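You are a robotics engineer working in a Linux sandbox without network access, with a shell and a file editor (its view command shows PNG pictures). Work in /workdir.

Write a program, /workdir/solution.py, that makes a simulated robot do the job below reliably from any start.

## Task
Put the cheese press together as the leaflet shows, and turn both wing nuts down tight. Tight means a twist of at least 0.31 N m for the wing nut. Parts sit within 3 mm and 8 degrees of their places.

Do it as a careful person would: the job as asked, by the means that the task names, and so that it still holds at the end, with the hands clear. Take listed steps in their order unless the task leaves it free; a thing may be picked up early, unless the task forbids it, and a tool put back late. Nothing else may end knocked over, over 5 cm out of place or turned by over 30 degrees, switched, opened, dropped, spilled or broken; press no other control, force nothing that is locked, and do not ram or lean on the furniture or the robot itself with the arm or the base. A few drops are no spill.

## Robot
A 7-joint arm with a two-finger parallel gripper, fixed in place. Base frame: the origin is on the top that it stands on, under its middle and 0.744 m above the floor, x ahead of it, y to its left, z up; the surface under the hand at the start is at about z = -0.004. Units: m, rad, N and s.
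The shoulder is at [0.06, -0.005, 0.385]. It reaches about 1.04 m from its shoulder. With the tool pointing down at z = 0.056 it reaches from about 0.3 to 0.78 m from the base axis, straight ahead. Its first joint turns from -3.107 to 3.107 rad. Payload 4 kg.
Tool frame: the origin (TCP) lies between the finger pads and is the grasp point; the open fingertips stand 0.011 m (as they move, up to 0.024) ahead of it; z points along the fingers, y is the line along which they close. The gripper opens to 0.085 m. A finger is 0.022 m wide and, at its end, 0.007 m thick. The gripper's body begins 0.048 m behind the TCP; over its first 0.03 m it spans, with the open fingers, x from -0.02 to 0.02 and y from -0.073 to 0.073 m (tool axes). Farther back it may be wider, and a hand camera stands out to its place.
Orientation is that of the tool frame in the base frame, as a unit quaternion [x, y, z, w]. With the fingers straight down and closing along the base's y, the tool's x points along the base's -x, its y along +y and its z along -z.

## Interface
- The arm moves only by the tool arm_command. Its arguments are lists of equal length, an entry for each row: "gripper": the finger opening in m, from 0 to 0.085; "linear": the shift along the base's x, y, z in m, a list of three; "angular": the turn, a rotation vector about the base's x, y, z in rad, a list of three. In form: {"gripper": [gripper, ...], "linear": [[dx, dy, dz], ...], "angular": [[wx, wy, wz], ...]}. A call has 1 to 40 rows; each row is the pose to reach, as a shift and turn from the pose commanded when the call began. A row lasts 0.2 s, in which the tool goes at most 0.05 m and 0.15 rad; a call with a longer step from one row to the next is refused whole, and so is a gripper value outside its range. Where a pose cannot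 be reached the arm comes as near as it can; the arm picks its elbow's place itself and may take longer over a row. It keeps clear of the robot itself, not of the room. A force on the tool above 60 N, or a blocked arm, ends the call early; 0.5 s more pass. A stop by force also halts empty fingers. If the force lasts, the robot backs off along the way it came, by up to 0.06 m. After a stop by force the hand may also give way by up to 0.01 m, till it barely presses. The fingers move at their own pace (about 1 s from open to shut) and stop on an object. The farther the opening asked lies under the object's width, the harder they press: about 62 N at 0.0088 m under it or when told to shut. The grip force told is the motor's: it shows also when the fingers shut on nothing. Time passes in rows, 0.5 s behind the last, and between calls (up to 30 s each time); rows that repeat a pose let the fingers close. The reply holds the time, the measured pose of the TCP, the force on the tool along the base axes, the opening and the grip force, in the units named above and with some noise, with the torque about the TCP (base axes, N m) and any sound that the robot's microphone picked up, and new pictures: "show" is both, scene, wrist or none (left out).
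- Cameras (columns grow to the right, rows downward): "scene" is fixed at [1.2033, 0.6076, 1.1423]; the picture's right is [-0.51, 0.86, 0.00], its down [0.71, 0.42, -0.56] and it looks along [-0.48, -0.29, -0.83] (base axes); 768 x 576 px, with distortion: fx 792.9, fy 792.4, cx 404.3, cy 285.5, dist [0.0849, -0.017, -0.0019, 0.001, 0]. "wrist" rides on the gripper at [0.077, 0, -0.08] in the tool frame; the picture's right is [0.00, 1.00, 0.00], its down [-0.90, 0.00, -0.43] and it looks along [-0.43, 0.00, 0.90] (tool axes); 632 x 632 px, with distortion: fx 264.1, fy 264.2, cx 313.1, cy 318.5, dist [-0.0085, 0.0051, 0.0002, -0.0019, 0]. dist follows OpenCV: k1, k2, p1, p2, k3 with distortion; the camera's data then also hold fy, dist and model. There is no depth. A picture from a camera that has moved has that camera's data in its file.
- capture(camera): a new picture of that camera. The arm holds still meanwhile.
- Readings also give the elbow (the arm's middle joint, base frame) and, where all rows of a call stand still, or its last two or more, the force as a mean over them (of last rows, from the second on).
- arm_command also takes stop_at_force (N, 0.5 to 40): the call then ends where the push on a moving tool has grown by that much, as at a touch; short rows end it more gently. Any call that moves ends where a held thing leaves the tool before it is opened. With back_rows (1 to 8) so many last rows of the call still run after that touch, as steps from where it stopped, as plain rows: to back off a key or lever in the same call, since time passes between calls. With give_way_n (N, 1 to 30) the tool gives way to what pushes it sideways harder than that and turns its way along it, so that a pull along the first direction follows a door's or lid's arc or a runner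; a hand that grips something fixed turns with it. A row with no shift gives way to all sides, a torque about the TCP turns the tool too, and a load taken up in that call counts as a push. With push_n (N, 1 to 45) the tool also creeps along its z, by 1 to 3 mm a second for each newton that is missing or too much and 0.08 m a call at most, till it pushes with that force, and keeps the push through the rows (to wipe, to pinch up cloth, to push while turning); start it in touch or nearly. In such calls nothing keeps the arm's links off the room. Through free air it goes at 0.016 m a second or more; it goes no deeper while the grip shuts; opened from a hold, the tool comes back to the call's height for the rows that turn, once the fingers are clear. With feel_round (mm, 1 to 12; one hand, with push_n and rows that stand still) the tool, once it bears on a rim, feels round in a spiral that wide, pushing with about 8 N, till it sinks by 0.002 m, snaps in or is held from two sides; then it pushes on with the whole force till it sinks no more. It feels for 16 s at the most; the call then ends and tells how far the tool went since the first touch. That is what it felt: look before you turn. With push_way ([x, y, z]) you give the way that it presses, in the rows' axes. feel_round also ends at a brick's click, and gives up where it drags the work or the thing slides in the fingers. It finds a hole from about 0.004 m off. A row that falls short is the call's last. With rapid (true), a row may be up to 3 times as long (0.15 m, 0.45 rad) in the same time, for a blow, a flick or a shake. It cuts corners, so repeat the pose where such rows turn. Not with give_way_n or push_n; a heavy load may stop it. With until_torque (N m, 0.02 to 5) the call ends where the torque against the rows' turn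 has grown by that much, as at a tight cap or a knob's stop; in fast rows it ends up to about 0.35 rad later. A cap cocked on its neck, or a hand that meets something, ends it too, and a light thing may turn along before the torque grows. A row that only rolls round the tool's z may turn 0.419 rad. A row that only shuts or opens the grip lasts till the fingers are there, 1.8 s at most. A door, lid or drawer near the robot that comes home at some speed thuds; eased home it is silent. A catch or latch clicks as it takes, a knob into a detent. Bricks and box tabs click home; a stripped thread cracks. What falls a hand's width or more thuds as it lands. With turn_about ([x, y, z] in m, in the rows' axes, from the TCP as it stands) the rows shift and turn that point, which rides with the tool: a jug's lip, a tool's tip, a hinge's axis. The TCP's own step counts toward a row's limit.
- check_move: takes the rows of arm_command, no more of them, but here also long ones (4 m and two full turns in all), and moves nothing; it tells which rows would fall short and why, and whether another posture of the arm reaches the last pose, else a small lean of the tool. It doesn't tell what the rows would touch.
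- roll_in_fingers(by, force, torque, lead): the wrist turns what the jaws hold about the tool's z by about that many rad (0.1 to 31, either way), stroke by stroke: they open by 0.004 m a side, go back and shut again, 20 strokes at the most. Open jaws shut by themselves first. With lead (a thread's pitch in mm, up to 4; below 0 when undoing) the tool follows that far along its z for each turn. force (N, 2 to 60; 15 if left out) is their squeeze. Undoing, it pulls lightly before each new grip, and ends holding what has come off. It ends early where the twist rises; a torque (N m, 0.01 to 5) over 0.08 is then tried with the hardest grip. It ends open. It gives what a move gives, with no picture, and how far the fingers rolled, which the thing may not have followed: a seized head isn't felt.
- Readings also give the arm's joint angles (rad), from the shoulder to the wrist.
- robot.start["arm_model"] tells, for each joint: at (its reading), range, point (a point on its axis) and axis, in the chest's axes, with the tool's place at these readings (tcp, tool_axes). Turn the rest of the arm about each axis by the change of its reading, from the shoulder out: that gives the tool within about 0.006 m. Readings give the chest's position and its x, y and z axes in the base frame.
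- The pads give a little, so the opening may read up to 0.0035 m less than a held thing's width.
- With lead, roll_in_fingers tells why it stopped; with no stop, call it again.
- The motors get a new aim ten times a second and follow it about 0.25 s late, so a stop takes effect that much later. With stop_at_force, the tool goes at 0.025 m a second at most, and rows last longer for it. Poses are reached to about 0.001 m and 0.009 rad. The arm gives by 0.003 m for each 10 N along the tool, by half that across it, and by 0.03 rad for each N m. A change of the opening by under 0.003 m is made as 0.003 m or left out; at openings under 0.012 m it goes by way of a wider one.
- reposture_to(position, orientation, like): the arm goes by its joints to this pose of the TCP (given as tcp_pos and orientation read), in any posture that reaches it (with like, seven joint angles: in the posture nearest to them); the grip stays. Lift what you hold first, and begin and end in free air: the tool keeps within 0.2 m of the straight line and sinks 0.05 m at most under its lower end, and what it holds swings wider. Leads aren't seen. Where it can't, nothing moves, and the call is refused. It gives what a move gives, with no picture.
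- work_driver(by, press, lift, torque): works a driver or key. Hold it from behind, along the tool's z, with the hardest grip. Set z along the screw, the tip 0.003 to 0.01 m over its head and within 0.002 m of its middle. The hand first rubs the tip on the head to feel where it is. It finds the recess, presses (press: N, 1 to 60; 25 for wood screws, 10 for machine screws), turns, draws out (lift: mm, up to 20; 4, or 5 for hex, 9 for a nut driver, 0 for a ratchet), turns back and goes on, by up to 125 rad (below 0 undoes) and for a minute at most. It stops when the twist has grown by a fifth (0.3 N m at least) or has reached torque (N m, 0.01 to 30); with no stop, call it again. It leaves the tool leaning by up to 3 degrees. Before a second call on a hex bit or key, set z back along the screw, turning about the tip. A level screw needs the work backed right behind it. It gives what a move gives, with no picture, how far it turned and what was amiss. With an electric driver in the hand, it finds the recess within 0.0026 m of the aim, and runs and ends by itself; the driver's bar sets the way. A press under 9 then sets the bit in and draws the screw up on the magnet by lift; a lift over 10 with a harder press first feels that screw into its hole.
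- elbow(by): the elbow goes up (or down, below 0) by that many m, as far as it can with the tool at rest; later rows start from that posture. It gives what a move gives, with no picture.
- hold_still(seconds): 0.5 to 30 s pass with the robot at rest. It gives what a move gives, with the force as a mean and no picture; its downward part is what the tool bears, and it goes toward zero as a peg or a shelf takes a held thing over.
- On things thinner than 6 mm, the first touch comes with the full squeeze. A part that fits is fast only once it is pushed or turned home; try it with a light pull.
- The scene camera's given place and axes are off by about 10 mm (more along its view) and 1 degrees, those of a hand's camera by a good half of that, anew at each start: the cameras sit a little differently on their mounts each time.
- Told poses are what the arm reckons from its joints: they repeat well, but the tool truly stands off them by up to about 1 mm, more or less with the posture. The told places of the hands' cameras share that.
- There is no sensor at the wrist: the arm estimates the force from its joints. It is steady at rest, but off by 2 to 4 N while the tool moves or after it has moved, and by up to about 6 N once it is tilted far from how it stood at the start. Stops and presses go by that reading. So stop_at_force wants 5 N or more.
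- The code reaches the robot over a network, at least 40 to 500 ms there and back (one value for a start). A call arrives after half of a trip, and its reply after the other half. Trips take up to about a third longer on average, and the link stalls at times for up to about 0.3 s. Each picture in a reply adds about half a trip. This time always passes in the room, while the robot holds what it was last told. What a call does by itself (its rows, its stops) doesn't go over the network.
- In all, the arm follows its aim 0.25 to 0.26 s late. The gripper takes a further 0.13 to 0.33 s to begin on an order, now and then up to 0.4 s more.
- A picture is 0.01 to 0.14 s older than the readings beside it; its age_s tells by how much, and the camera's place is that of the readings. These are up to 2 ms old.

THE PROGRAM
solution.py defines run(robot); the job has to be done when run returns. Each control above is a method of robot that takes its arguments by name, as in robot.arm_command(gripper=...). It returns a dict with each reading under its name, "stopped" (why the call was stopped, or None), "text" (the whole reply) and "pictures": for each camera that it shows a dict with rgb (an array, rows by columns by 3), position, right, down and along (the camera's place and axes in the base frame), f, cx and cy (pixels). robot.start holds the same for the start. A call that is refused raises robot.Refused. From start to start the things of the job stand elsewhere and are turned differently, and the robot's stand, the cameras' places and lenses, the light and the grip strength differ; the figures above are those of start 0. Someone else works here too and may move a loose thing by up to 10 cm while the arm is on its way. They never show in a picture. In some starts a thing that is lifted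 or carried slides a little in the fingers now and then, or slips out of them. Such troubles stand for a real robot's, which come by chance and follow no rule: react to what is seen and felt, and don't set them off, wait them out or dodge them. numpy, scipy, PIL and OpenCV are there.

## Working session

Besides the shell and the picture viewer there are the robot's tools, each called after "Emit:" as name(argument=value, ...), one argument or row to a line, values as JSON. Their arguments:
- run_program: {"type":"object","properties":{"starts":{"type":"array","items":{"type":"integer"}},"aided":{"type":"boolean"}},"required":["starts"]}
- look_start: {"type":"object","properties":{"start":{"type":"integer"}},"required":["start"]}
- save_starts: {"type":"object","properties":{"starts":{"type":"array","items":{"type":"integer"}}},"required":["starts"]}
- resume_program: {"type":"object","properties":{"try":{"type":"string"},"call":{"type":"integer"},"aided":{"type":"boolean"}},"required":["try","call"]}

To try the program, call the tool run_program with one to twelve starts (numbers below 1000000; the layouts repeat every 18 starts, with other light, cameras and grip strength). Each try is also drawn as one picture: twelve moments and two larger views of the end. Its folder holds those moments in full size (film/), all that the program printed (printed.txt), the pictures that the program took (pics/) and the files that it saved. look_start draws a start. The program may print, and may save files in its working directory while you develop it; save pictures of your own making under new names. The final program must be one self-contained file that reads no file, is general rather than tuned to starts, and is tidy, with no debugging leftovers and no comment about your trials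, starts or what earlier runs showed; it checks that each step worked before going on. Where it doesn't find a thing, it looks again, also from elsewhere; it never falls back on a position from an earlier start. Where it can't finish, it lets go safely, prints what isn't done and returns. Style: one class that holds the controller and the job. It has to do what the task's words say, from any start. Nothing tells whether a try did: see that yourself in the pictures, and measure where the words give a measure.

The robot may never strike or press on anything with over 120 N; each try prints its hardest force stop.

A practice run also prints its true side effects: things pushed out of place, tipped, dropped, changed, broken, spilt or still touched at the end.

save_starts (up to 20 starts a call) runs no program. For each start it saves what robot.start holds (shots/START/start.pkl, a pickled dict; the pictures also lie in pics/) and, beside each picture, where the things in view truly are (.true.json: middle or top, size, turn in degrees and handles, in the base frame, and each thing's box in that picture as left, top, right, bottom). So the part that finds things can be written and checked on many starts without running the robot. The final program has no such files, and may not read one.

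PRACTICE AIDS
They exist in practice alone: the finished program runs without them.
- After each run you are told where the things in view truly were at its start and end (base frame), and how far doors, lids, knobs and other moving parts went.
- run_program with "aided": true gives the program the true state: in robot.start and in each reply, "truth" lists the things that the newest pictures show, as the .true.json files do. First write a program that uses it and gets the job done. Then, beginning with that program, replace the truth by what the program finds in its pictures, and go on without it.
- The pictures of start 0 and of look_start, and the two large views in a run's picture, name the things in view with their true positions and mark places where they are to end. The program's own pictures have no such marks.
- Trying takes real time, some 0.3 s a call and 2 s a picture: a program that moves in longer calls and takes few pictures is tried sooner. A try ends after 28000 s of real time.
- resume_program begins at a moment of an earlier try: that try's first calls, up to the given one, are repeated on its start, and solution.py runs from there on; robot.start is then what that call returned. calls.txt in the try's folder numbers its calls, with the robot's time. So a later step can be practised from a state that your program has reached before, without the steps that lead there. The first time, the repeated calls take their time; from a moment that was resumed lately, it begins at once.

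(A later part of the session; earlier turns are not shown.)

```bash
cd /workdir && sed -n 1,520p src/50_press.py
```

```text
# ---------------------------------------------------------------------------------------------
# The job
# ---------------------------------------------------------------------------------------------

STEPS = [('pan', 0), ('mould', 0), ('follower', 0), ('pusher', 0), ('pressure bar', 0),
         ('spring', 1), ('spring', -1), ('top bar', 0), ('collar', 1), ('collar', -1), ('nut', 1), ('nut', -1)]
LARGE = [name for name, side in STEPS if not side]
HOME = np.array([0.53, 0.1, 0.33])
WORK_AREA = (np.array([0.5, 0.1, 0.0]), 0.55)
LEAD = 0.0015 / (2 * np.pi)     # how far a nut sinks for each rad
PRESS = 0.003                   # how far the hand aims below a nut that it turns
TIGHT = 0.31                    # N m
TOUCH = 7                       # N
ROWS = 40                       # in one call
PATIENCE = 8                    # setbacks in one step before the job is given up
FEELING_ROUND = round_about(0.0013, 6) + round_about(0.0026, 10) + round_about(0.004, 14)


class CheesePress:
    """Finds the parts with the hand camera and fits them in the leaflet's order.
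    A step that goes wrong raises RuntimeError and is tried again from a fresh look."""

    def __init__(self, robot):
        self.robot = robot
        self.opening = WIDE_OPEN
        self.mount = np.zeros(6)
        self.scenery = [solid(flat(SHOULDER), np.eye(3), radius=0.06, z=(0, 0.42)),
                        solid(np.array([0.0, 0.08, 0.0]), np.eye(3), (0.15, 0.18), z=(0, 0.1))]
        self.stand = self.table = self.leaflet = self.free_area = None
        self.loose, self.fitted, self.nuts, self.stand_views, self.decoys = [], [], {}, [], []
        self.setbacks, self.random = 0, np.random.default_rng(0)
        self.held = self.hold = None
        self.note(robot.start)

    # ----- the arm -----

    def note(self, reply, goal=None):
        """Takes in the readings.  Rows count from the commanded pose, the goal; where a call
        doesn't leave that known, the measured pose stands in for it."""
        self.p, self.R = np.array(reply['tcp_pos']), Rotation.from_quat(reply['orientation']).as_matrix()
        self.width, self.joints, self.elbow = reply['width'], reply['joint angles'], reply['elbow']
        self.twist = reply['torque'][2]
        self.goal, self.arrivals = (goal, self.arrivals) if goal else ((self.p, self.R), 0)
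        if self.held and not self.is_gripping(self.hold):
            name, self.held = self.held.name, None
            raise RuntimeError(f'the {name} slipped out of the fingers')

    def follow(self, poses, **options):
        """Runs the tool through the poses; tells whether it got to the last without a stop."""
        for first in range(0, len(poses), ROWS):
            rows, (p, axes) = poses[first:first + ROWS], self.goal
            reply = self.robot.arm_command(gripper=[float(self.opening)] * len(rows),
                                           linear=[(row[0] - p).tolist() for row in rows],
                                           angular=[rotvec(row[1] @ axes.T).tolist() for row in rows], **options)
            stopped = reply['stopped'] or any(key.startswith('out of reach') for key in reply)
            self.note(reply, None if stopped else rows[-1])
            if stopped:
                return False
        return True

    def is_gripping(self, hold):
        return max(hold.width - 0.0042, hold.shut + 0.0012) < self.width < hold.width + 0.005

    def fly(self, poses):
        """Through free air, and to rest.  What is left over there corrects the goal."""
        if not self.follow(poses):
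            raise RuntimeError("the hand didn't get to its place")
        p, axes = self.goal
        if norm(self.p - p) > 0.001:
            self.follow([self.goal] * 2)
        self.arrivals += 1
        share = 1 / min(self.arrivals, 3)
        self.goal = p + share * (self.p - p), rot(share * rotvec(self.R @ axes.T)) @ axes

    def move(self, p, axes=None, step=0.025):
        self.fly(line_between(self.goal, (p, self.goal[1] if axes is None else axes), step))

    def settle(self, p, axes):
        for _ in range(3):
            self.move(p, axes)
            if norm(self.p - p) < 0.0007:
                break

    def feel(self, p, axes, step=0.003, force=TOUCH):
        """A slow straight move that ends at a touch; tells whether there was one."""
        return not self.follow(line_between(self.goal, (p, axes), step), stop_at_force=force)

    def set_fingers(self, opening):
        self.opening = opening
        self.follow([self.goal] * 2)

    def rise_to(self, z):
        if z > self.p[2]:
            self.move(within_reach(at_height(self.goal[0], z), self.R))

    def swing_to(self, p, axes):
        self.fly(swing_between(self.goal, (p, axes), self.joints[6]) + [(p, axes)])

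    def travel(self, p, axes):
        """Up, round the base and down: above any loose part, wherever it is, and clear of all else."""
        if self.is_twisted():
            self.rise_to(self.rod_top())
        if self.is_twisted():
            self.go_home()
        spheres, bodies = self.spheres(self.width if self.held else WIDE_OPEN, self.held, self.hold), self.bodies()
        hang = max((spheres[:, 3] - spheres[:, :3] @ a[2]).max() for a in (self.R, axes))
        tallest = max([KINDS[part.name].height for part in self.loose] + [0]) * self.stand.scale * MM
        leaning = max(self.R[2, 2], axes[2, 2])
        lowest = max(self.table + tallest + hang + 0.01, SHOULDER[2] - 0.03 + HAND * leaning)
        for z in np.arange(lowest, 0.46, 0.02):
            up, over = ((within_reach(at_height(q, max(z, q[2])), a), a) for q, a in (self.goal, (p, axes)))
            swing = [up] + swing_between(up, over, self.joints[6])
            if clearance(*map(np.array, zip(*swing)), spheres, bodies, self.table).min() > 0.022:
                break
        way = line_between(self.goal, up) + swing + [over]
        if leaning > -np.cos(0.4):
            self.fly(way)
            self.raise_elbow()
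            way = []
        self.fly(way + line_between(over, (p, axes), 0.03))

    def is_twisted(self):
        """Whether the wrist is straight or bent back, from where rows may turn it right round."""
        return self.joints[5] < 0.3 or abs(self.joints[4]) > 1.9

    def raise_elbow(self):
        """Leaning the hand swings the elbow down and aside, where it could meet things."""
        lack = elbow_of(wrist_of(self.p, self.R))[2] - self.elbow[2]
        if lack > 0.02:
            self.note(self.robot.elbow(by=float(lack)))

    def go_home(self):
        """To the high pose from which the work is seen, with the elbow up and the wrist untwisted."""
        self.follow(line_between(self.goal, (within_reach(at_height(self.p, HOME[2] + 0.04), self.R), self.R)))
        out = float(bearing(HOME - SHOULDER))
        try:
            self.note(self.robot.reposture_to(position=HOME.tolist(), like=[out, 0.5, 0, 1.45, 0, 1.2, 0],
                                              orientation=Rotation.from_matrix(pointing_down(out)).as_quat().tolist()))
        except self.robot.Refused:
            self.swing_to(HOME, pointing_down(out))

    # ----- what is where -----

    def seat_of(self, name, side):
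        k = self.stand.scale * MM
        return make_part(name, self.stand.p + self.stand.R @ [side * ROD_SPAN * k, 0, KINDS[name].seat * k],
                         self.stand.R, self.stand.scale)

    def rod_top(self):
        return self.table + ROD_TOP * self.stand.scale * MM

    def fitted_bodies(self):
        return [body for step in self.fitted for body in solids_of(self.seat_of(*step))]

    def bodies(self, but=None, floor=-np.inf):
        """The solids that stand above a floor, but for those of one part."""
        plate, *rods = solids_of(self.stand)
        loose = [body for part in self.loose if part is not but for body in solids_of(part)]
        return self.scenery + [plate] * bool(floor < top_of(plate)) + rods + self.fitted_bodies() + loose

    def floors(self):
        """What parts may lie on besides the table: the stand's plate and the bottom of the loose pan."""
        k = self.stand.scale * MM
        return solids_of(self.stand)[:1] + [solid(pan.p, pan.R, radius=45 * k, z=(0, PAN_FLOOR * k))
                                            for pan in self.named('pan')]

    def floor_of(self, part):
        floors = self.floors()[:1 if part.name == 'pan' else None]
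        return max([top_of(body) for body in floors if distance(body, at_height(middle_of(part), body.p[2] + MM)) < 0]
                   + [self.table])

    def look(self):
        picture = self.robot.capture(camera='wrist')['pictures']['wrist']
        view = make_view(picture, (self.p, self.R), self.width, self.mount)
        view.screens = [body for step in self.fitted if step[0] != 'nut' for body in solids_of(self.seat_of(*step))]
        self.hide_leaflet(view)
        return view

    def hide_leaflet(self, view):
        """Its drawings must not be taken for parts."""
        if self.leaflet:
            face = top_face(self.leaflet)
            hide(view, face[face[:, 2] > self.table + 0.025])

    def look_round(self, turn=0.0):
        """Pictures of the whole work area; turn shifts their places round the base."""
        views = []
        for distance_out, sides in ((0.33, (-0.5, 0.2, 0.9)), (0.62, (0.95, 0.55, 0.15, -0.25))):
            for side in np.add(sides, turn):
                p = at_height(SHOULDER + heading(side) * distance_out, HOME[2])
                self.swing_to(p, pointing_down(side) @ rot(Y * 0.3))
                views.append(self.look())
        return views

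    def get_bearings(self):
        """Calibrates the hand camera, then finds the stand, the leaflet and the loose parts."""
        self.go_home()
        views = []
        for roll, tilt in ((2.4, 0 * X), (1.2, Y), (0, X), (0, -Y), (0, -X), (-1.2, Y), (-2.4, 0 * X)):
            self.swing_to(HOME, pointing_down(bearing(HOME - SHOULDER) + roll) @ rot(0.45 * tilt))
            views.append(self.look())
        views += self.look_round()
        pairs = matched_rays(views)
        self.mount = solve_mount(pairs)
        for view in views:
            remount(view, self.mount)
        self.stand = find_stand(views, *WORK_AREA)
        if self.stand.score < SURE:
            raise RuntimeError('the stand is not in sight')
        self.table = self.stand.p[2]
        self.leaflet = leaflet_solid(triangulated(pairs), self.table)
        self.scenery += [self.leaflet] if self.leaflet else []
        for view in views:
            self.hide_leaflet(view)
        self.update(views, *WORK_AREA, LIKELY)
        footprints = [points_of(part) for part in self.loose + [self.stand] if part.score > SURE]
        self.free_area = cv2.convexHull(np.vstack(footprints + [SHOULDER])[:, :2].astype(np.float32))

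    def update(self, views, centre, half, least, focus=None):
        """Brings the loose parts within a square up to date.  One that isn't seen is kept, with no score."""
        fine, coarse = (make_map(views, centre, half, step) for step in (0.002, 0.004))
        within = [part for part in self.loose if np.abs(flat(part.p - centre)).max() < half or not part.score]
        self.loose = [part for part in self.loose if all(part is not other for other in within)]
        for name in KINDS:
            wanted = sum(step[0] == name for step in self.to_do())
            unseen = [part for part in within if part.name == name]
            found = [part for part in (refit(part, views) for part in unseen) if self.has_room(part)]
            is_close_look = name == focus and half < WORK_AREA[1]
            for tilt, floor in itertools.product(KINDS[name].rests, [self.table, *map(top_of, self.floors())]):
                if is_close_look or len(self.named(name)) + self.count_sure(found) < wanted:
                    chart = coarse if name in LARGE and tilt and not is_close_look else fine
                    found += sightings(resting(name, tilt, floor, self.stand.scale), chart, self.has_room)
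            if name == focus and name in LARGE and not self.count_sure(found + self.named(name)):
                found += [part for part in strays(name, coarse, self.table, self.stand.scale) if part.score > SURE]
            for part in sorted(found, key=self.credit, reverse=True):
                if part.score > least and len(self.named(name)) < wanted and self.has_room(part):
                    self.loose.append(part)
                    unseen = sorted(unseen, key=lambda old: norm(old.p - part.p))[1:]
            self.loose += [posed(part, part.p) for part in unseen[:max(0, wanted - len(self.named(name)))]]

    def doubt(self, part):
        """Grows each time that such a part seemed to be there, but a closer look showed none."""
        return 0.06 * sum(decoy.name == part.name and norm(decoy.p - part.p) < 0.03 for decoy in self.decoys)

    def credit(self, part):
        """The part's score, less the doubt, and less where it rests in a way that is rare for its kind."""
        return part.score - self.doubt(part) - 0.15 * (not is_upright(part) and part.name not in ('nut', 'spring'))

    def count_sure(self, parts):
        return count_places([part for part in parts if self.credit(part) > SURE])

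    def has_room(self, part):
        """Whether the part could lie there: on a floor, unless it is askew, and not in anything else."""
        if part.askew:
            room = min(distance(body, points_of(part)).min() for body in self.bodies())
            return is_upright(part) and min(room, part.p[2] - self.table) > -0.005
        floor = self.floor_of(part)
        return abs(bottom_of(part) - floor) < 0.002 and not is_taken(part, self.bodies(floor=floor))

    def named(self, name):
        return [part for part in self.loose if part.name == name]

    def inspect(self, point, least_back=0.12):
        """Pictures of a place from close by and three sides."""
        self.opening = WIDE_OPEN
        out = bearing(point - SHOULDER)
        lean = np.interp(norm(flat(point - SHOULDER)), (0.15, 0.35, 0.62, 0.9), (-0.45, 0, 0, 0.6))
        views = []
        for roll in np.array([1.3, 0, -1.3]) * np.copysign(1, self.joints[6]):
            axes = rot(np.cross(heading(out), Z) * lean) @ pointing_down(out + roll)
            for back in np.arange(least_back, 0.4, 0.02):
                p = within_reach(point - axes[:, 2] * back, axes)
                if clearance(p, axes, hand_spheres(WIDE_OPEN), self.bodies(), self.table)[0] > 0.03:
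                    break
            self.travel(p, axes)
            views.append(self.look())
        return views

    def find(self, name, near):
        """The loose part of that name that is nearest to a place, as seen from close by.
        The longer the search, the fainter the part may look."""
        for least in (SURE, PLAIN, PLAIN - 0.03):
            for _ in range(3):
                hints = [part for part in self.named(name) if part.score or not self.doubt(part)]
                if not hints:
                    break
                hint = min(hints, key=lambda part: norm(part.p - near) + 2 * (part.score - self.credit(part)))
                centre = middle_of(hint)
                views = self.inspect(centre, 0.17 if is_bar(hint) else 0.12)
                self.update(views, centre, 0.13, least, name)
                for part in self.named(name):
                    if part.score > least and norm(flat(middle_of(part) - centre)) < 0.015:
                        return part, views
                self.decoys.append(hint)
            self.survey()
        raise RuntimeError(f'the {name} is not in sight')

    def survey(self):
        self.opening = WIDE_OPEN
        self.go_home()
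        views = self.look_round(self.random.uniform(-0.2, 0.2))
        self.check_stand(views)
        for name, _ in self.to_do()[:1]:
            self.update(views, *WORK_AREA, LIKELY, name)

    def check_stand(self, views):
        """Follows the stand, should it have been shifted, or turned along with a nut."""
        seen = fit(self.stand, views, ON_TABLE)
        for side, angle in itertools.product(self.nuts if len(self.nuts) > 1 else [], np.arange(0.025, 0.3, 0.025)):
            rod, turn = self.seat_of('nut', side).p, rot(-Z * angle)
            guess = fit(posed(self.stand, rod + turn @ (self.stand.p - rod), turn @ self.stand.R), views, ON_TABLE)
            seen = guess if guess.score > seen.score + 0.01 else seen
        if seen.score < SURE:
            guesses = candidates(make_map(views, self.stand.p, 0.15, 0.003), self.stand, np.arange(-0.8, 0.8, 0.03), 4)
            seen = likeliest([seen] + [fit(guess, views, ON_TABLE) for guess in guesses])
        if seen.score < LIKELY:
            raise RuntimeError('the stand is not in sight')
        if norm(seen.p - self.stand.p) + 0.09 * norm(rotvec(seen.R @ self.stand.R.T)) > 0.003:
            self.stand, self.stand_views = seen, []
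        self.stand_views = self.stand_views[-3:] + views
        self.stand = fit(self.stand, self.stand_views, ON_TABLE)

    # ----- planning -----

    @staticmethod
    def spheres(opening, part=None, hold=None):
        """What may hit something, in the tool's axes: the hand and the part in it."""
        spheres = hand_spheres(opening)
        spheres[spheres[:, 3] > 0.015, 3] += 0.006
        if part is None:
            return spheres
        points = (outline(part)[::2] - hold.p) @ hold.R
        return np.vstack([spheres, np.column_stack([points, np.zeros(len(points))])])

    def effort(self, p, axes, spheres, bodies, floor=None):
        """How awkward each of the tool's poses is; infinite where it is out of reach or has no room."""
        effort = np.full(len(p), np.inf)
        good = reachable(p, axes)
        if good.any():
            p, axes = p[good], axes[good]
            room = np.clip(clearance(p, axes, spheres, bodies, floor or self.table), 1e-6, 0.04)
            effort[good] = np.where(room > 0.0015, 0.008 / room + strain(p, axes), np.inf)
        return effort

    def ranked_holds(self, part):
        """The ways to take the part, with their costs; after setbacks, others get their chance."""
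        floor = self.floor_of(part)
        ways = holds(part, floor)
        if not ways:
            return []
        p, axes = map(np.array, zip(*(tool_pose(part.p, part.R, hold) for hold in ways)))
        spheres, bodies = self.spheres(ways[0].open), self.bodies(part, floor)
        costs = np.max([self.effort(p - axes[..., 2] * back, axes, spheres, bodies, floor)
                        for back in (0, 0.025, 0.05)], 0)
        costs += [hold.cost + self.random.uniform(0, max(self.setbacks - 1, 0)) for hold in ways]
        return [(costs[i], ways[i]) for i in np.argsort(costs) if np.isfinite(costs[i])]

    def best_turn(self, seat, hold):
        """The turn about the vertical in which the part is best put on its seat, and the effort."""
        turns = np.arange(0, 2 * np.pi, np.pi if is_bar(seat) else np.pi / 12)
        p, axes = tool_pose(seat.p, rot(np.outer(turns, Z)) @ seat.R, hold)
        spheres, bodies = self.spheres(hold.open), self.bodies()
        above = (ROD_TOP - KINDS[seat.name].seat) * seat.scale * MM + 0.03
        costs = np.max([self.effort(p + Z * up, axes, spheres, bodies) for up in (0.004, above)], 0)
        if seat.name == 'nut':
            costs -= 2 * roll_of(p, axes)
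        return turns[np.argmin(costs)], costs.min()

    def best_spot(self, part, hold, tilt):
        """Where to set the part down, at that tilt, so that it is easy to take again."""
        rest = resting(part.name, tilt, self.table, part.scale)
        again = rest if abs(tilt) > 1 else resting(part.name, 0, self.table, part.scale)
        next_hold = min(holds(again, self.table), key=lambda way: way.cost + 0.01 * abs(way.R[2, 2] + 1))
        spots = np.array([(x, y, 0) for x in np.arange(0.1, 0.8, 0.025) for y in np.arange(-0.4, 0.7, 0.025)
                          if cv2.pointPolygonTest(self.free_area, (x, y), True) > -0.02])
        bodies = self.bodies(but=part)
        room = np.min([distance(body, spots + Z * (self.table + 0.01), filled=True) for body in bodies], 0)
        spots, room = spots[room > 0.03], room[room > 0.03]
        turns = rot(np.outer(np.arange(0, 2 * np.pi, np.pi / 8), Z))
        spots, turns = np.repeat(spots, len(turns), 0), np.tile(turns, (len(spots), 1, 1))
        costs = 1.5 * norm(flat(spots - part.p)) + 0.03 / np.repeat(np.minimum(room, 0.08), 16)
        for pose, way, spheres in ((rest, hold, self.spheres(hold.open, part, hold)),
                                   (again, next_hold, self.spheres(next_hold.open))):
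            good = np.isfinite(costs)
            costs[good] += self.effort(*tool_pose(spots[good] + pose.p, turns[good] @ pose.R, way), spheres, bodies)
        if not np.isfinite(costs).any():
            raise RuntimeError(f'there is no free spot for the {part.name}')
        best = np.argmin(costs)
        return posed(part, spots[best] + rest.p, turns[best] @ rest.R)

    def best_drag(self, part):
        """The tool's pose, opening and shift that draw the part to where it can be taken,
        or that tip a bar from its edge onto its face."""
        floor, points, ways = self.floor_of(part), points_of(part), []
        bodies, on_edge = self.bodies(floor=floor), is_bar(part) and not is_upright(part)
        first = bearing(part.R[:, 0] if has_heading(part) else part.p - SHOULDER)
        sides = (4, 12) if on_edge else range(0, 16, 4 if is_bar(part) else 1)
        for side, aside in itertools.product(sides, either_way(0.35)):
            back = heading(first + side * np.pi / 8)
            p, axes, opening = hooks(part, floor, back, aside)
            costs = tilt_of(-axes) + 2 * abs(aside) + 0.2 * bool(side % 4)
            for way in np.arange(0, 0.17, 0.02):
                costs += 0.2 + self.effort(p - back * way, axes, self.spheres(opening), bodies, floor) / (1 + 100 * way)
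                costs += 2 * sum(distance(body, points - back * way).min() < -0.002 for body in bodies)
                if np.isinf(costs).all():
                    break
                if way > 0.03 and (on_edge or self.ranked_holds(posed(part, part.p - back * (way - 0.025)))):
                    best = np.argmin(costs)
                    ways.append((costs[best], p[best], axes[best], opening, way * (0.3 * on_edge * Z - back)))
                    break
        if not ways:
            raise RuntimeError(f'there is no way to take the {part.name}')
        return min(ways, key=lambda way: way[0])[1:]

    # ----- handling -----

    def drag(self, part):
        """Moves a part that can't be taken as it lies with the fingers' edges."""
        self.loose = [other for other in self.loose if other is not part]
        self.decoys.append(part)
        p, axes, self.opening, shift = self.best_drag(part)
        self.travel(p + Z * 0.04, axes)
        if self.feel(p, axes):
            self.move(self.p + Z * 0.001)
        self.feel(self.goal[0] + shift, axes, force=12)
        moved = posed(part, part.p + shift)
        moved.score = SURE
        self.loose.append(moved)
        self.move(self.p - unit(shift) * 0.004)
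        self.rise_to(self.p[2] + 0.06)
        return moved

    def pick_up(self, part, hold, views):
        self.opening = hold.open
        p, axes = tool_pose(part.p, part.R, hold)
        self.travel(p - axes[:, 2] * 0.05, axes)
        view = self.look()
        seen = refit(part, [view])
        if seen.score < LIKELY or norm(seen.p - part.p) > 0.005:
            raise RuntimeError(f'the {part.name} is no longer where it was')
        seen = refit(part, views + [view])
        p, axes = tool_pose(seen.p, seen.R, hold)
        self.settle(p - axes[:, 2] * 0.03, axes)
        if hold.above_floor is None:
            if self.feel(p, axes) and norm(self.p - p) > 0.003:
                raise RuntimeError(f'the fingers met something beside the {part.name}')
        else:
            advance = (fingertip(hold.width) - fingertip(hold.open)) * -axes[2, 2]
            self.feel(p, axes)
            self.feel(p - Z * (advance + 0.005), axes, step=0.0015)
            if self.p[2] > p[2] + 0.003:
                raise RuntimeError(f'the fingers met something beside the {part.name}')
            p = at_height(p, self.p[2] + advance + hold.above_floor)
        self.settle(p, axes)
        self.set_fingers(hold.shut)
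        if not self.is_gripping(hold):
            raise RuntimeError(f'the fingers missed the {part.name}')
        self.loose = [other for other in self.loose if other is not part]
        centred = seen.p + self.R[:, 1] * np.dot(self.p - p, self.R[:, 1])
        self.held, self.hold = seen, taken_at(hold, posed(seen, centred), self.p, self.R)
        self.move(within_reach(self.goal[0] + Z * 0.02, self.R), step=0.008)

    def in_hand(self):
        return posed(self.held, *part_pose(self.p, self.R, self.hold))

    def let_go(self):
        self.held = None
        self.set_fingers(self.hold.open)

    def set_down(self, spot):
        p, axes = tool_pose(spot.p, spot.R, self.hold)
        self.travel(p + Z * 0.03, axes)
        self.feel(p - Z * 0.012, axes, step=0.002)
        self.let_go()
        if tilt_of(spot.R) < 1:
            spot = posed(spot, at_height(spot.p, self.table), rot(Z * bearing(spot.R[:, 0])))
        spot.score = SURE
        self.loose.append(spot)
        self.rise_to(self.p[2] + 0.06)

    def check_hold(self, view):
        """Follows a part that has slid down in the fingers; a pinched wall has to be taken anew."""
        part = self.in_hand()
        seen = max((fit(posed(part, part.p - Z * sag), [view], [SHIFT_Z]) for sag in np.arange(0, 0.014, 0.0015)),
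                   key=lambda seen: seen.score - 8 * norm(seen.p - part.p))
        is_pinched = GRIPS[part.name].out
        if part.p[2] - seen.p[2] > (0.008 if is_pinched else 0.0042):
            self.hold = taken_at(self.hold, seen, self.p, self.R)
            if is_pinched:
                raise RuntimeError(f'the {part.name} has slid in the fingers')

    def aim(self, name, side, turn):
        """The tool's pose for the held part on its seat, after a look at both."""
        view = self.look()
        self.check_hold(view)
        part = self.in_hand()
        hide(view, points_of(part))
        self.check_stand([view])
        seat = self.seat_of(name, side)
        return tool_pose(seat.p, rot(Z * turn) @ seat.R, self.hold)

    def find_middle(self, p, axes):
        """The middle of the play that the held part has in what guides it, found by pushing each way."""
        p = at_height(p, self.p[2])
        for shift, turn in [(X, 0), (Y, 0)] + [(0 * X, 0.02)] * is_bar(self.held):
            ends = []
            for sign in (1, -1):
                self.follow([(p + sign * 0.0022 * shift, rot(Z * sign * turn) @ axes)] * 2)
                ends.append((np.dot(self.p - p, shift), rotvec(self.R @ axes.T)[2] * bool(turn)))
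            along, about = np.mean(ends, 0)
            p, axes = p + along * shift, rot(Z * about) @ axes
        return p, axes

    def lower(self, p, axes):
        """Lowers the held part till the tool is at p's height, feeling round where it catches."""
        spec, k, z = KINDS[self.held.name], self.stand.scale * MM, p[2]
        shifts, shift = iter(FEELING_ROUND), 0
        for _ in FEELING_ROUND:
```

```bash
cd /workdir && sed -n 520,805p src/50_press.py
```

```text
        for _ in FEELING_ROUND:
            self.settle(at_height(p + shift, self.p[2]), axes)
            for _ in range(2):
                self.feel(at_height(p + shift, z - 0.003), axes, step=0.0025)
                if self.p[2] - z < min(0.55 * (spec.ledge - spec.seat) * k, 0.006):
                    return
            is_guided = self.p[2] - z < (spec.entry - spec.seat) * k - 0.008
            self.move(self.p + Z * 0.003)
            p, axes, shift = (*self.find_middle(p + shift, axes), 0) if is_guided else (p, axes, next(shifts))
        raise RuntimeError(f"the {self.held.name} doesn't go in")

    def insert(self, name, side, turn):
        spec, k = KINDS[name], self.stand.scale * MM
        seat = self.seat_of(name, side)
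        p, axes = tool_pose(seat.p, rot(Z * turn) @ seat.R, self.hold)
        self.travel(p + Z * ((ROD_TOP - spec.seat) * k + 0.03), axes)
        p, axes = self.aim(name, side, turn)
        self.settle(at_height(p, self.p[2]), axes)
        if self.feel(p + Z * ((spec.entry - spec.seat) * k + 0.008), axes, step=0.005, force=10):
            raise RuntimeError(f'the {name} met something on its way down')
        p, axes = self.aim(name, side, turn)
        if name == 'nut':
            self.start_nut(side, p, axes)
        else:
            self.lower(p, axes)
        self.let_go()
        self.rise_over_press()
        if not self.is_seated(name, side, [self.look()]):
            raise RuntimeError(f'the {name} is not seen on its seat')

    def rise_over_press(self):
        self.rise_to(self.rod_top() + 0.06)

    def is_seated(self, name, side, views, least=LIKELY):
        """Whether the part is seen in its place; the bars rock on the pusher, and what they bear with them."""
        self.check_stand(views)
        seat = self.seat_of(name, side)
        if name == 'nut':
            nut = self.nuts.setdefault(side, Record(side=side, depth=0.001))
            nut.part = seen = upright_nut(posed(seat, at_height(seat.p, self.rod_top() - nut.depth)), views)
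        else:
            freedom = [SHIFT_X, SHIFT_Y] + [TURN_X, TURN_Y, TURN_Z] * is_bar(seat)
            seen = likeliest(fit(posed(seat, seat.p + Z * z), views, freedom) for z in (0.003, 0, -0.003, -0.006))
        return seen.score > least and norm(flat(seen.p - seat.p)) < (0.009 if name == 'spring' else 0.0045)

    # ----- the nuts -----

    def roll(self, angle, lift=0.0, lead=0.0, rows=None, **options):
        """Lifts the hand, then turns it about the vertical; tells whether it got through without a stop."""
        (p, axes), angles = self.goal, np.linspace(0, angle, rows or int(np.ceil(abs(angle) / 0.24)) + 1)
        return self.follow([(p + Z * (lift + lead * a), rot(Z * a) @ axes) for a in angles], **options)

    def mean_twist(self):
        readings = []
        for _ in range(4):
            self.roll(0)
            readings.append(self.twist)
        return np.mean(readings)

    def start_nut(self, side, p, axes):
        """Sets the held nut on its rod and turns it under a light push, till it withstands a light pull."""
        above, angle = self.p[2], roll_of(p, axes) + np.pi / 2
        for shift in [0] + FEELING_ROUND[:16]:
            self.settle(at_height(p + shift, above), axes)
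            self.feel(p + shift - Z * 0.003, axes, step=0.001)
            self.roll(-angle, lift=-0.0012, lead=LEAD)
            z = self.p[2]
            self.roll(0, lift=0.0032)
            if self.p[2] - z < 0.0008:
                self.roll(0, lift=-0.0015)
                self.nuts[side] = Record(side=side, depth=0.001 + angle * LEAD)
                return
            self.roll(angle, lift=-0.002, lead=LEAD)
        raise RuntimeError("the nut doesn't take on its thread")

    def straddle(self, nut, hold):
        """Brings the open fingers round a started nut, with room to turn it on."""
        from_afar = norm(flat(self.p - nut.part.p)) > 0.01
        if from_afar:
            self.rise_over_press()
            self.opening = hold.open
            p, axes = self.stroke_start(nut, hold)
            self.travel(p + Z * 0.04, axes)
        view = self.look()
        if from_afar:
            self.check_stand([view])
            nut.part.p = at_height(self.seat_of('nut', nut.side).p, nut.part.p[2])
        seen = upright_nut(nut.part, [view])
        if seen.score < LIKELY:
            raise RuntimeError('the nut is not seen on its rod')
        nut.part = seen
        p, axes = self.stroke_start(nut, hold)
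        self.swing_to(at_height(p, max(p[2], self.p[2])), axes)
        if self.feel(p, axes, step=0.005) and self.p[2] > p[2] + 0.003:
            raise RuntimeError('the fingers met something beside the nut')

    @staticmethod
    def stroke_start(nut, hold):
        poses = [tool_pose(nut.part.p, rot(Z * (bearing(nut.part.R[:, 0]) + turn)), hold) for turn in (0, np.pi)]
        return min(poses, key=lambda pose: abs(roll_of(*pose) - 0.6))

    def stroke(self, nut, hold, angle):
        """Grips the nut and turns it down, pressing so that the stand stays; tells whether it came to a stop."""
        self.set_fingers(hold.shut)
        if not self.is_gripping(hold):
            raise RuntimeError('the fingers missed the nut')
        yaw = bearing(self.R[:, 0])
        is_free = self.roll(-angle, lift=-PRESS, lead=LEAD, rows=ROWS, until_torque=0.4)
        turned = wrap(yaw - bearing(self.R[:, 0]) - angle / 2) + angle / 2
        nut.depth += turned * LEAD
        nut.part = posed(nut.part, nut.part.p - Z * turned * LEAD, rot(-Z * turned) @ nut.part.R)
        return not (is_free and self.is_gripping(hold))

    def wind(self, torque):
        """Winds the wrist against a nut at its stop, till the reading comes to that torque."""
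        self.roll(0, lift=-2 * PRESS)
        for _ in range(25):
            if self.twist > torque and self.mean_twist() > torque:
                break
            self.roll(-0.008)

    def run_down(self, nut, depth):
        """Turns a started nut down by half turns, till it is that deep or comes to a stop."""
        hold, _ = turning_holds(self.stand.scale)
        self.straddle(nut, hold)
        while nut.depth < depth:
            p, axes = self.stroke_start(nut, hold)
            self.roll(roll_of(p, axes) - roll_of(*self.goal), lift=p[2] - self.goal[0][2])
            stopped = self.stroke(nut, hold, roll_of(p, axes) + np.pi / 2)
            self.set_fingers(hold.open)
            if stopped:
                return

    def tighten(self, nut):
        """Turns the nut on till it bears well over the twist that is asked for."""
        _, hold = turning_holds(self.stand.scale)
        for _ in range(6):
            self.straddle(nut, hold)
            idle = self.mean_twist()
            if not self.stroke(nut, hold, 0.8):
                self.set_fingers(hold.open)
                self.run_down(nut, nut.depth + 0.002)
                continue
            self.wind(idle + 1.8 * TIGHT)
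            nut.twist = self.mean_twist()
            self.set_fingers(hold.open)
            nut.twist -= self.mean_twist()
            if nut.twist > 1.4 * TIGHT:
                return
        raise RuntimeError("a nut doesn't come tight")

    def tighten_nuts(self):
        """Turns the nuts down in turn, so that the top bar stays level, till one is still tight after the other."""
        first, second = self.nuts[-1], self.nuts[1]
        way = self.rod_top() - self.seat_of('nut', 1).p[2]
        self.run_down(first, way + 0.001)
        for nut in (second, first):
            self.run_down(nut, way + 0.004)
            self.tighten(nut)
        for nut in (second, first) * 2:
            depth = nut.depth
            self.tighten(nut)
            if nut.depth - depth < 0.6 * LEAD:
                self.rise_over_press()
                return
        raise RuntimeError("the nuts don't stay tight")

    # ----- the steps -----

    def fit_part(self, name, side):
        """Takes a part of that name, by way of a free spot if need be, and puts it on its seat."""
        near = self.seat_of(name, side).p
        for shifts in range(6):
            part, views = self.find(name, near)
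            hold, turn = self.choose(part, self.seat_of(name, side), shifts)
            if turn is not None:
                self.pick_up(part, hold, views)
                self.insert(name, side, turn)
                return
            near = (self.shift(part, hold, views) if hold else self.drag(part)).p
        raise RuntimeError(f'the {name} cannot be brought into a good grip')

    def choose(self, part, seat, shifts):
        """The best hold, if any, and, if that one brings the part straight to its seat, its turn there.
        The more often the part has been shifted, the less a further shift is worth."""
        best = (np.inf, None, None)
        for cost, hold in self.ranked_holds(part):
            if cost > best[0]:
                break
            turn, more = None, 0.0 if hold.direct else 1.0 + 2 * shifts
            if hold.direct and is_upright(part):
                turn, more = self.best_turn(seat, hold)
            if cost + more < best[0]:
                best = (cost + more, hold, turn)
        return best[1:]

    def shift(self, part, hold, views):
        """Moves a part to a free spot, and stands it up if the hold allows."""
        tilt = 0 if is_upright(part) else righting_tilt(hold) if hold.direct else tilt_of(part.R)
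        spot = self.best_spot(part, hold, tilt)
        self.pick_up(part, hold, views)
        self.set_down(spot)
        return spot

    def empty_pan(self):
        """Takes out whatever lies in the pan."""
        for _ in range(4):
            pan, _ = self.find('pan', self.stand.p)
            inside = [part for part in self.loose if norm(flat(part.p - pan.p)) < 0.05 and part is not pan]
            if not inside:
                return
            part, views = self.find(inside[0].name, pan.p)
            for _, hold in self.ranked_holds(part)[:1]:
                self.shift(part, hold, views)
        raise RuntimeError('the pan cannot be emptied')

    def to_do(self):
        return [step for step in STEPS if step not in self.fitted]

    def work(self):
        if self.free_area is None:
            self.get_bearings()
        for name, side in self.to_do():
            if name == 'pan':
                self.empty_pan()
            self.fit_part(name, side)
            self.fitted.append((name, side))
            self.setbacks = 0
        self.tighten_nuts()

    def get_clear(self):
        """Draws the hand back and up, and puts aside what it holds."""
        if not self.held:
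            self.set_fingers(max(self.opening, self.hold.open) if self.hold else self.opening)
        top = self.rod_top() + 0.03
        if self.held:
            top += self.p[2] - self.in_hand().p[2]
        if self.p[2] < top and self.feel(within_reach(at_height(self.p, top), self.R), self.R, 0.005, 12):
            self.held = None
            raise RuntimeError('the hand is caught')
        if self.held:
            part = self.in_hand()
            self.set_down(self.best_spot(part, self.hold, 0 if is_upright(part) else tilt_of(self.held.R)))

    def recover(self):
        """Clears the hand and sees afresh how things lie.  The part in work may have been guided to its seat."""
        self.get_clear()
        self.survey()
        for name, side in self.to_do()[:1]:
            middle = middle_of(self.seat_of(name, side))
            if name not in ('pan', 'mould') and self.is_seated(name, side, self.inspect(middle), PLAIN):
                spare = sorted(self.named(name), key=self.credit, reverse=True)[:int(side > 0)]
                self.loose = [part for part in self.loose if part.name != name] + spare
                self.fitted.append((name, side))
                self.setbacks = 0

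    def give_up(self):
        """Lets go where nothing falls, and tells what is left."""
        for last_chance in (False, False, True):
            try:
                if self.held and last_chance and self.feel(at_height(self.p, self.table), self.R):
                    self.held = None
                if self.table is not None:
                    self.get_clear()
                break
            except (RuntimeError, self.robot.Refused) as trouble:
                print(f'While letting go: {trouble}.')
        left = [f'fitting the {name}' for name, _ in self.to_do()] + ['turning the wing nuts down tight']
        print(f"Not done: {', '.join(left)}.")

    def assemble(self):
        while self.setbacks < PATIENCE:
            try:
                if self.setbacks and self.free_area is not None:
                    self.recover()
                self.work()
                print('The press is put together, and both wing nuts are tight.')
                return
            except (RuntimeError, self.robot.Refused) as trouble:
                print(f'Setback: {trouble}.')
                self.setbacks += 1
        self.give_up()


def run(robot):
    CheesePress(robot).assemble()
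```

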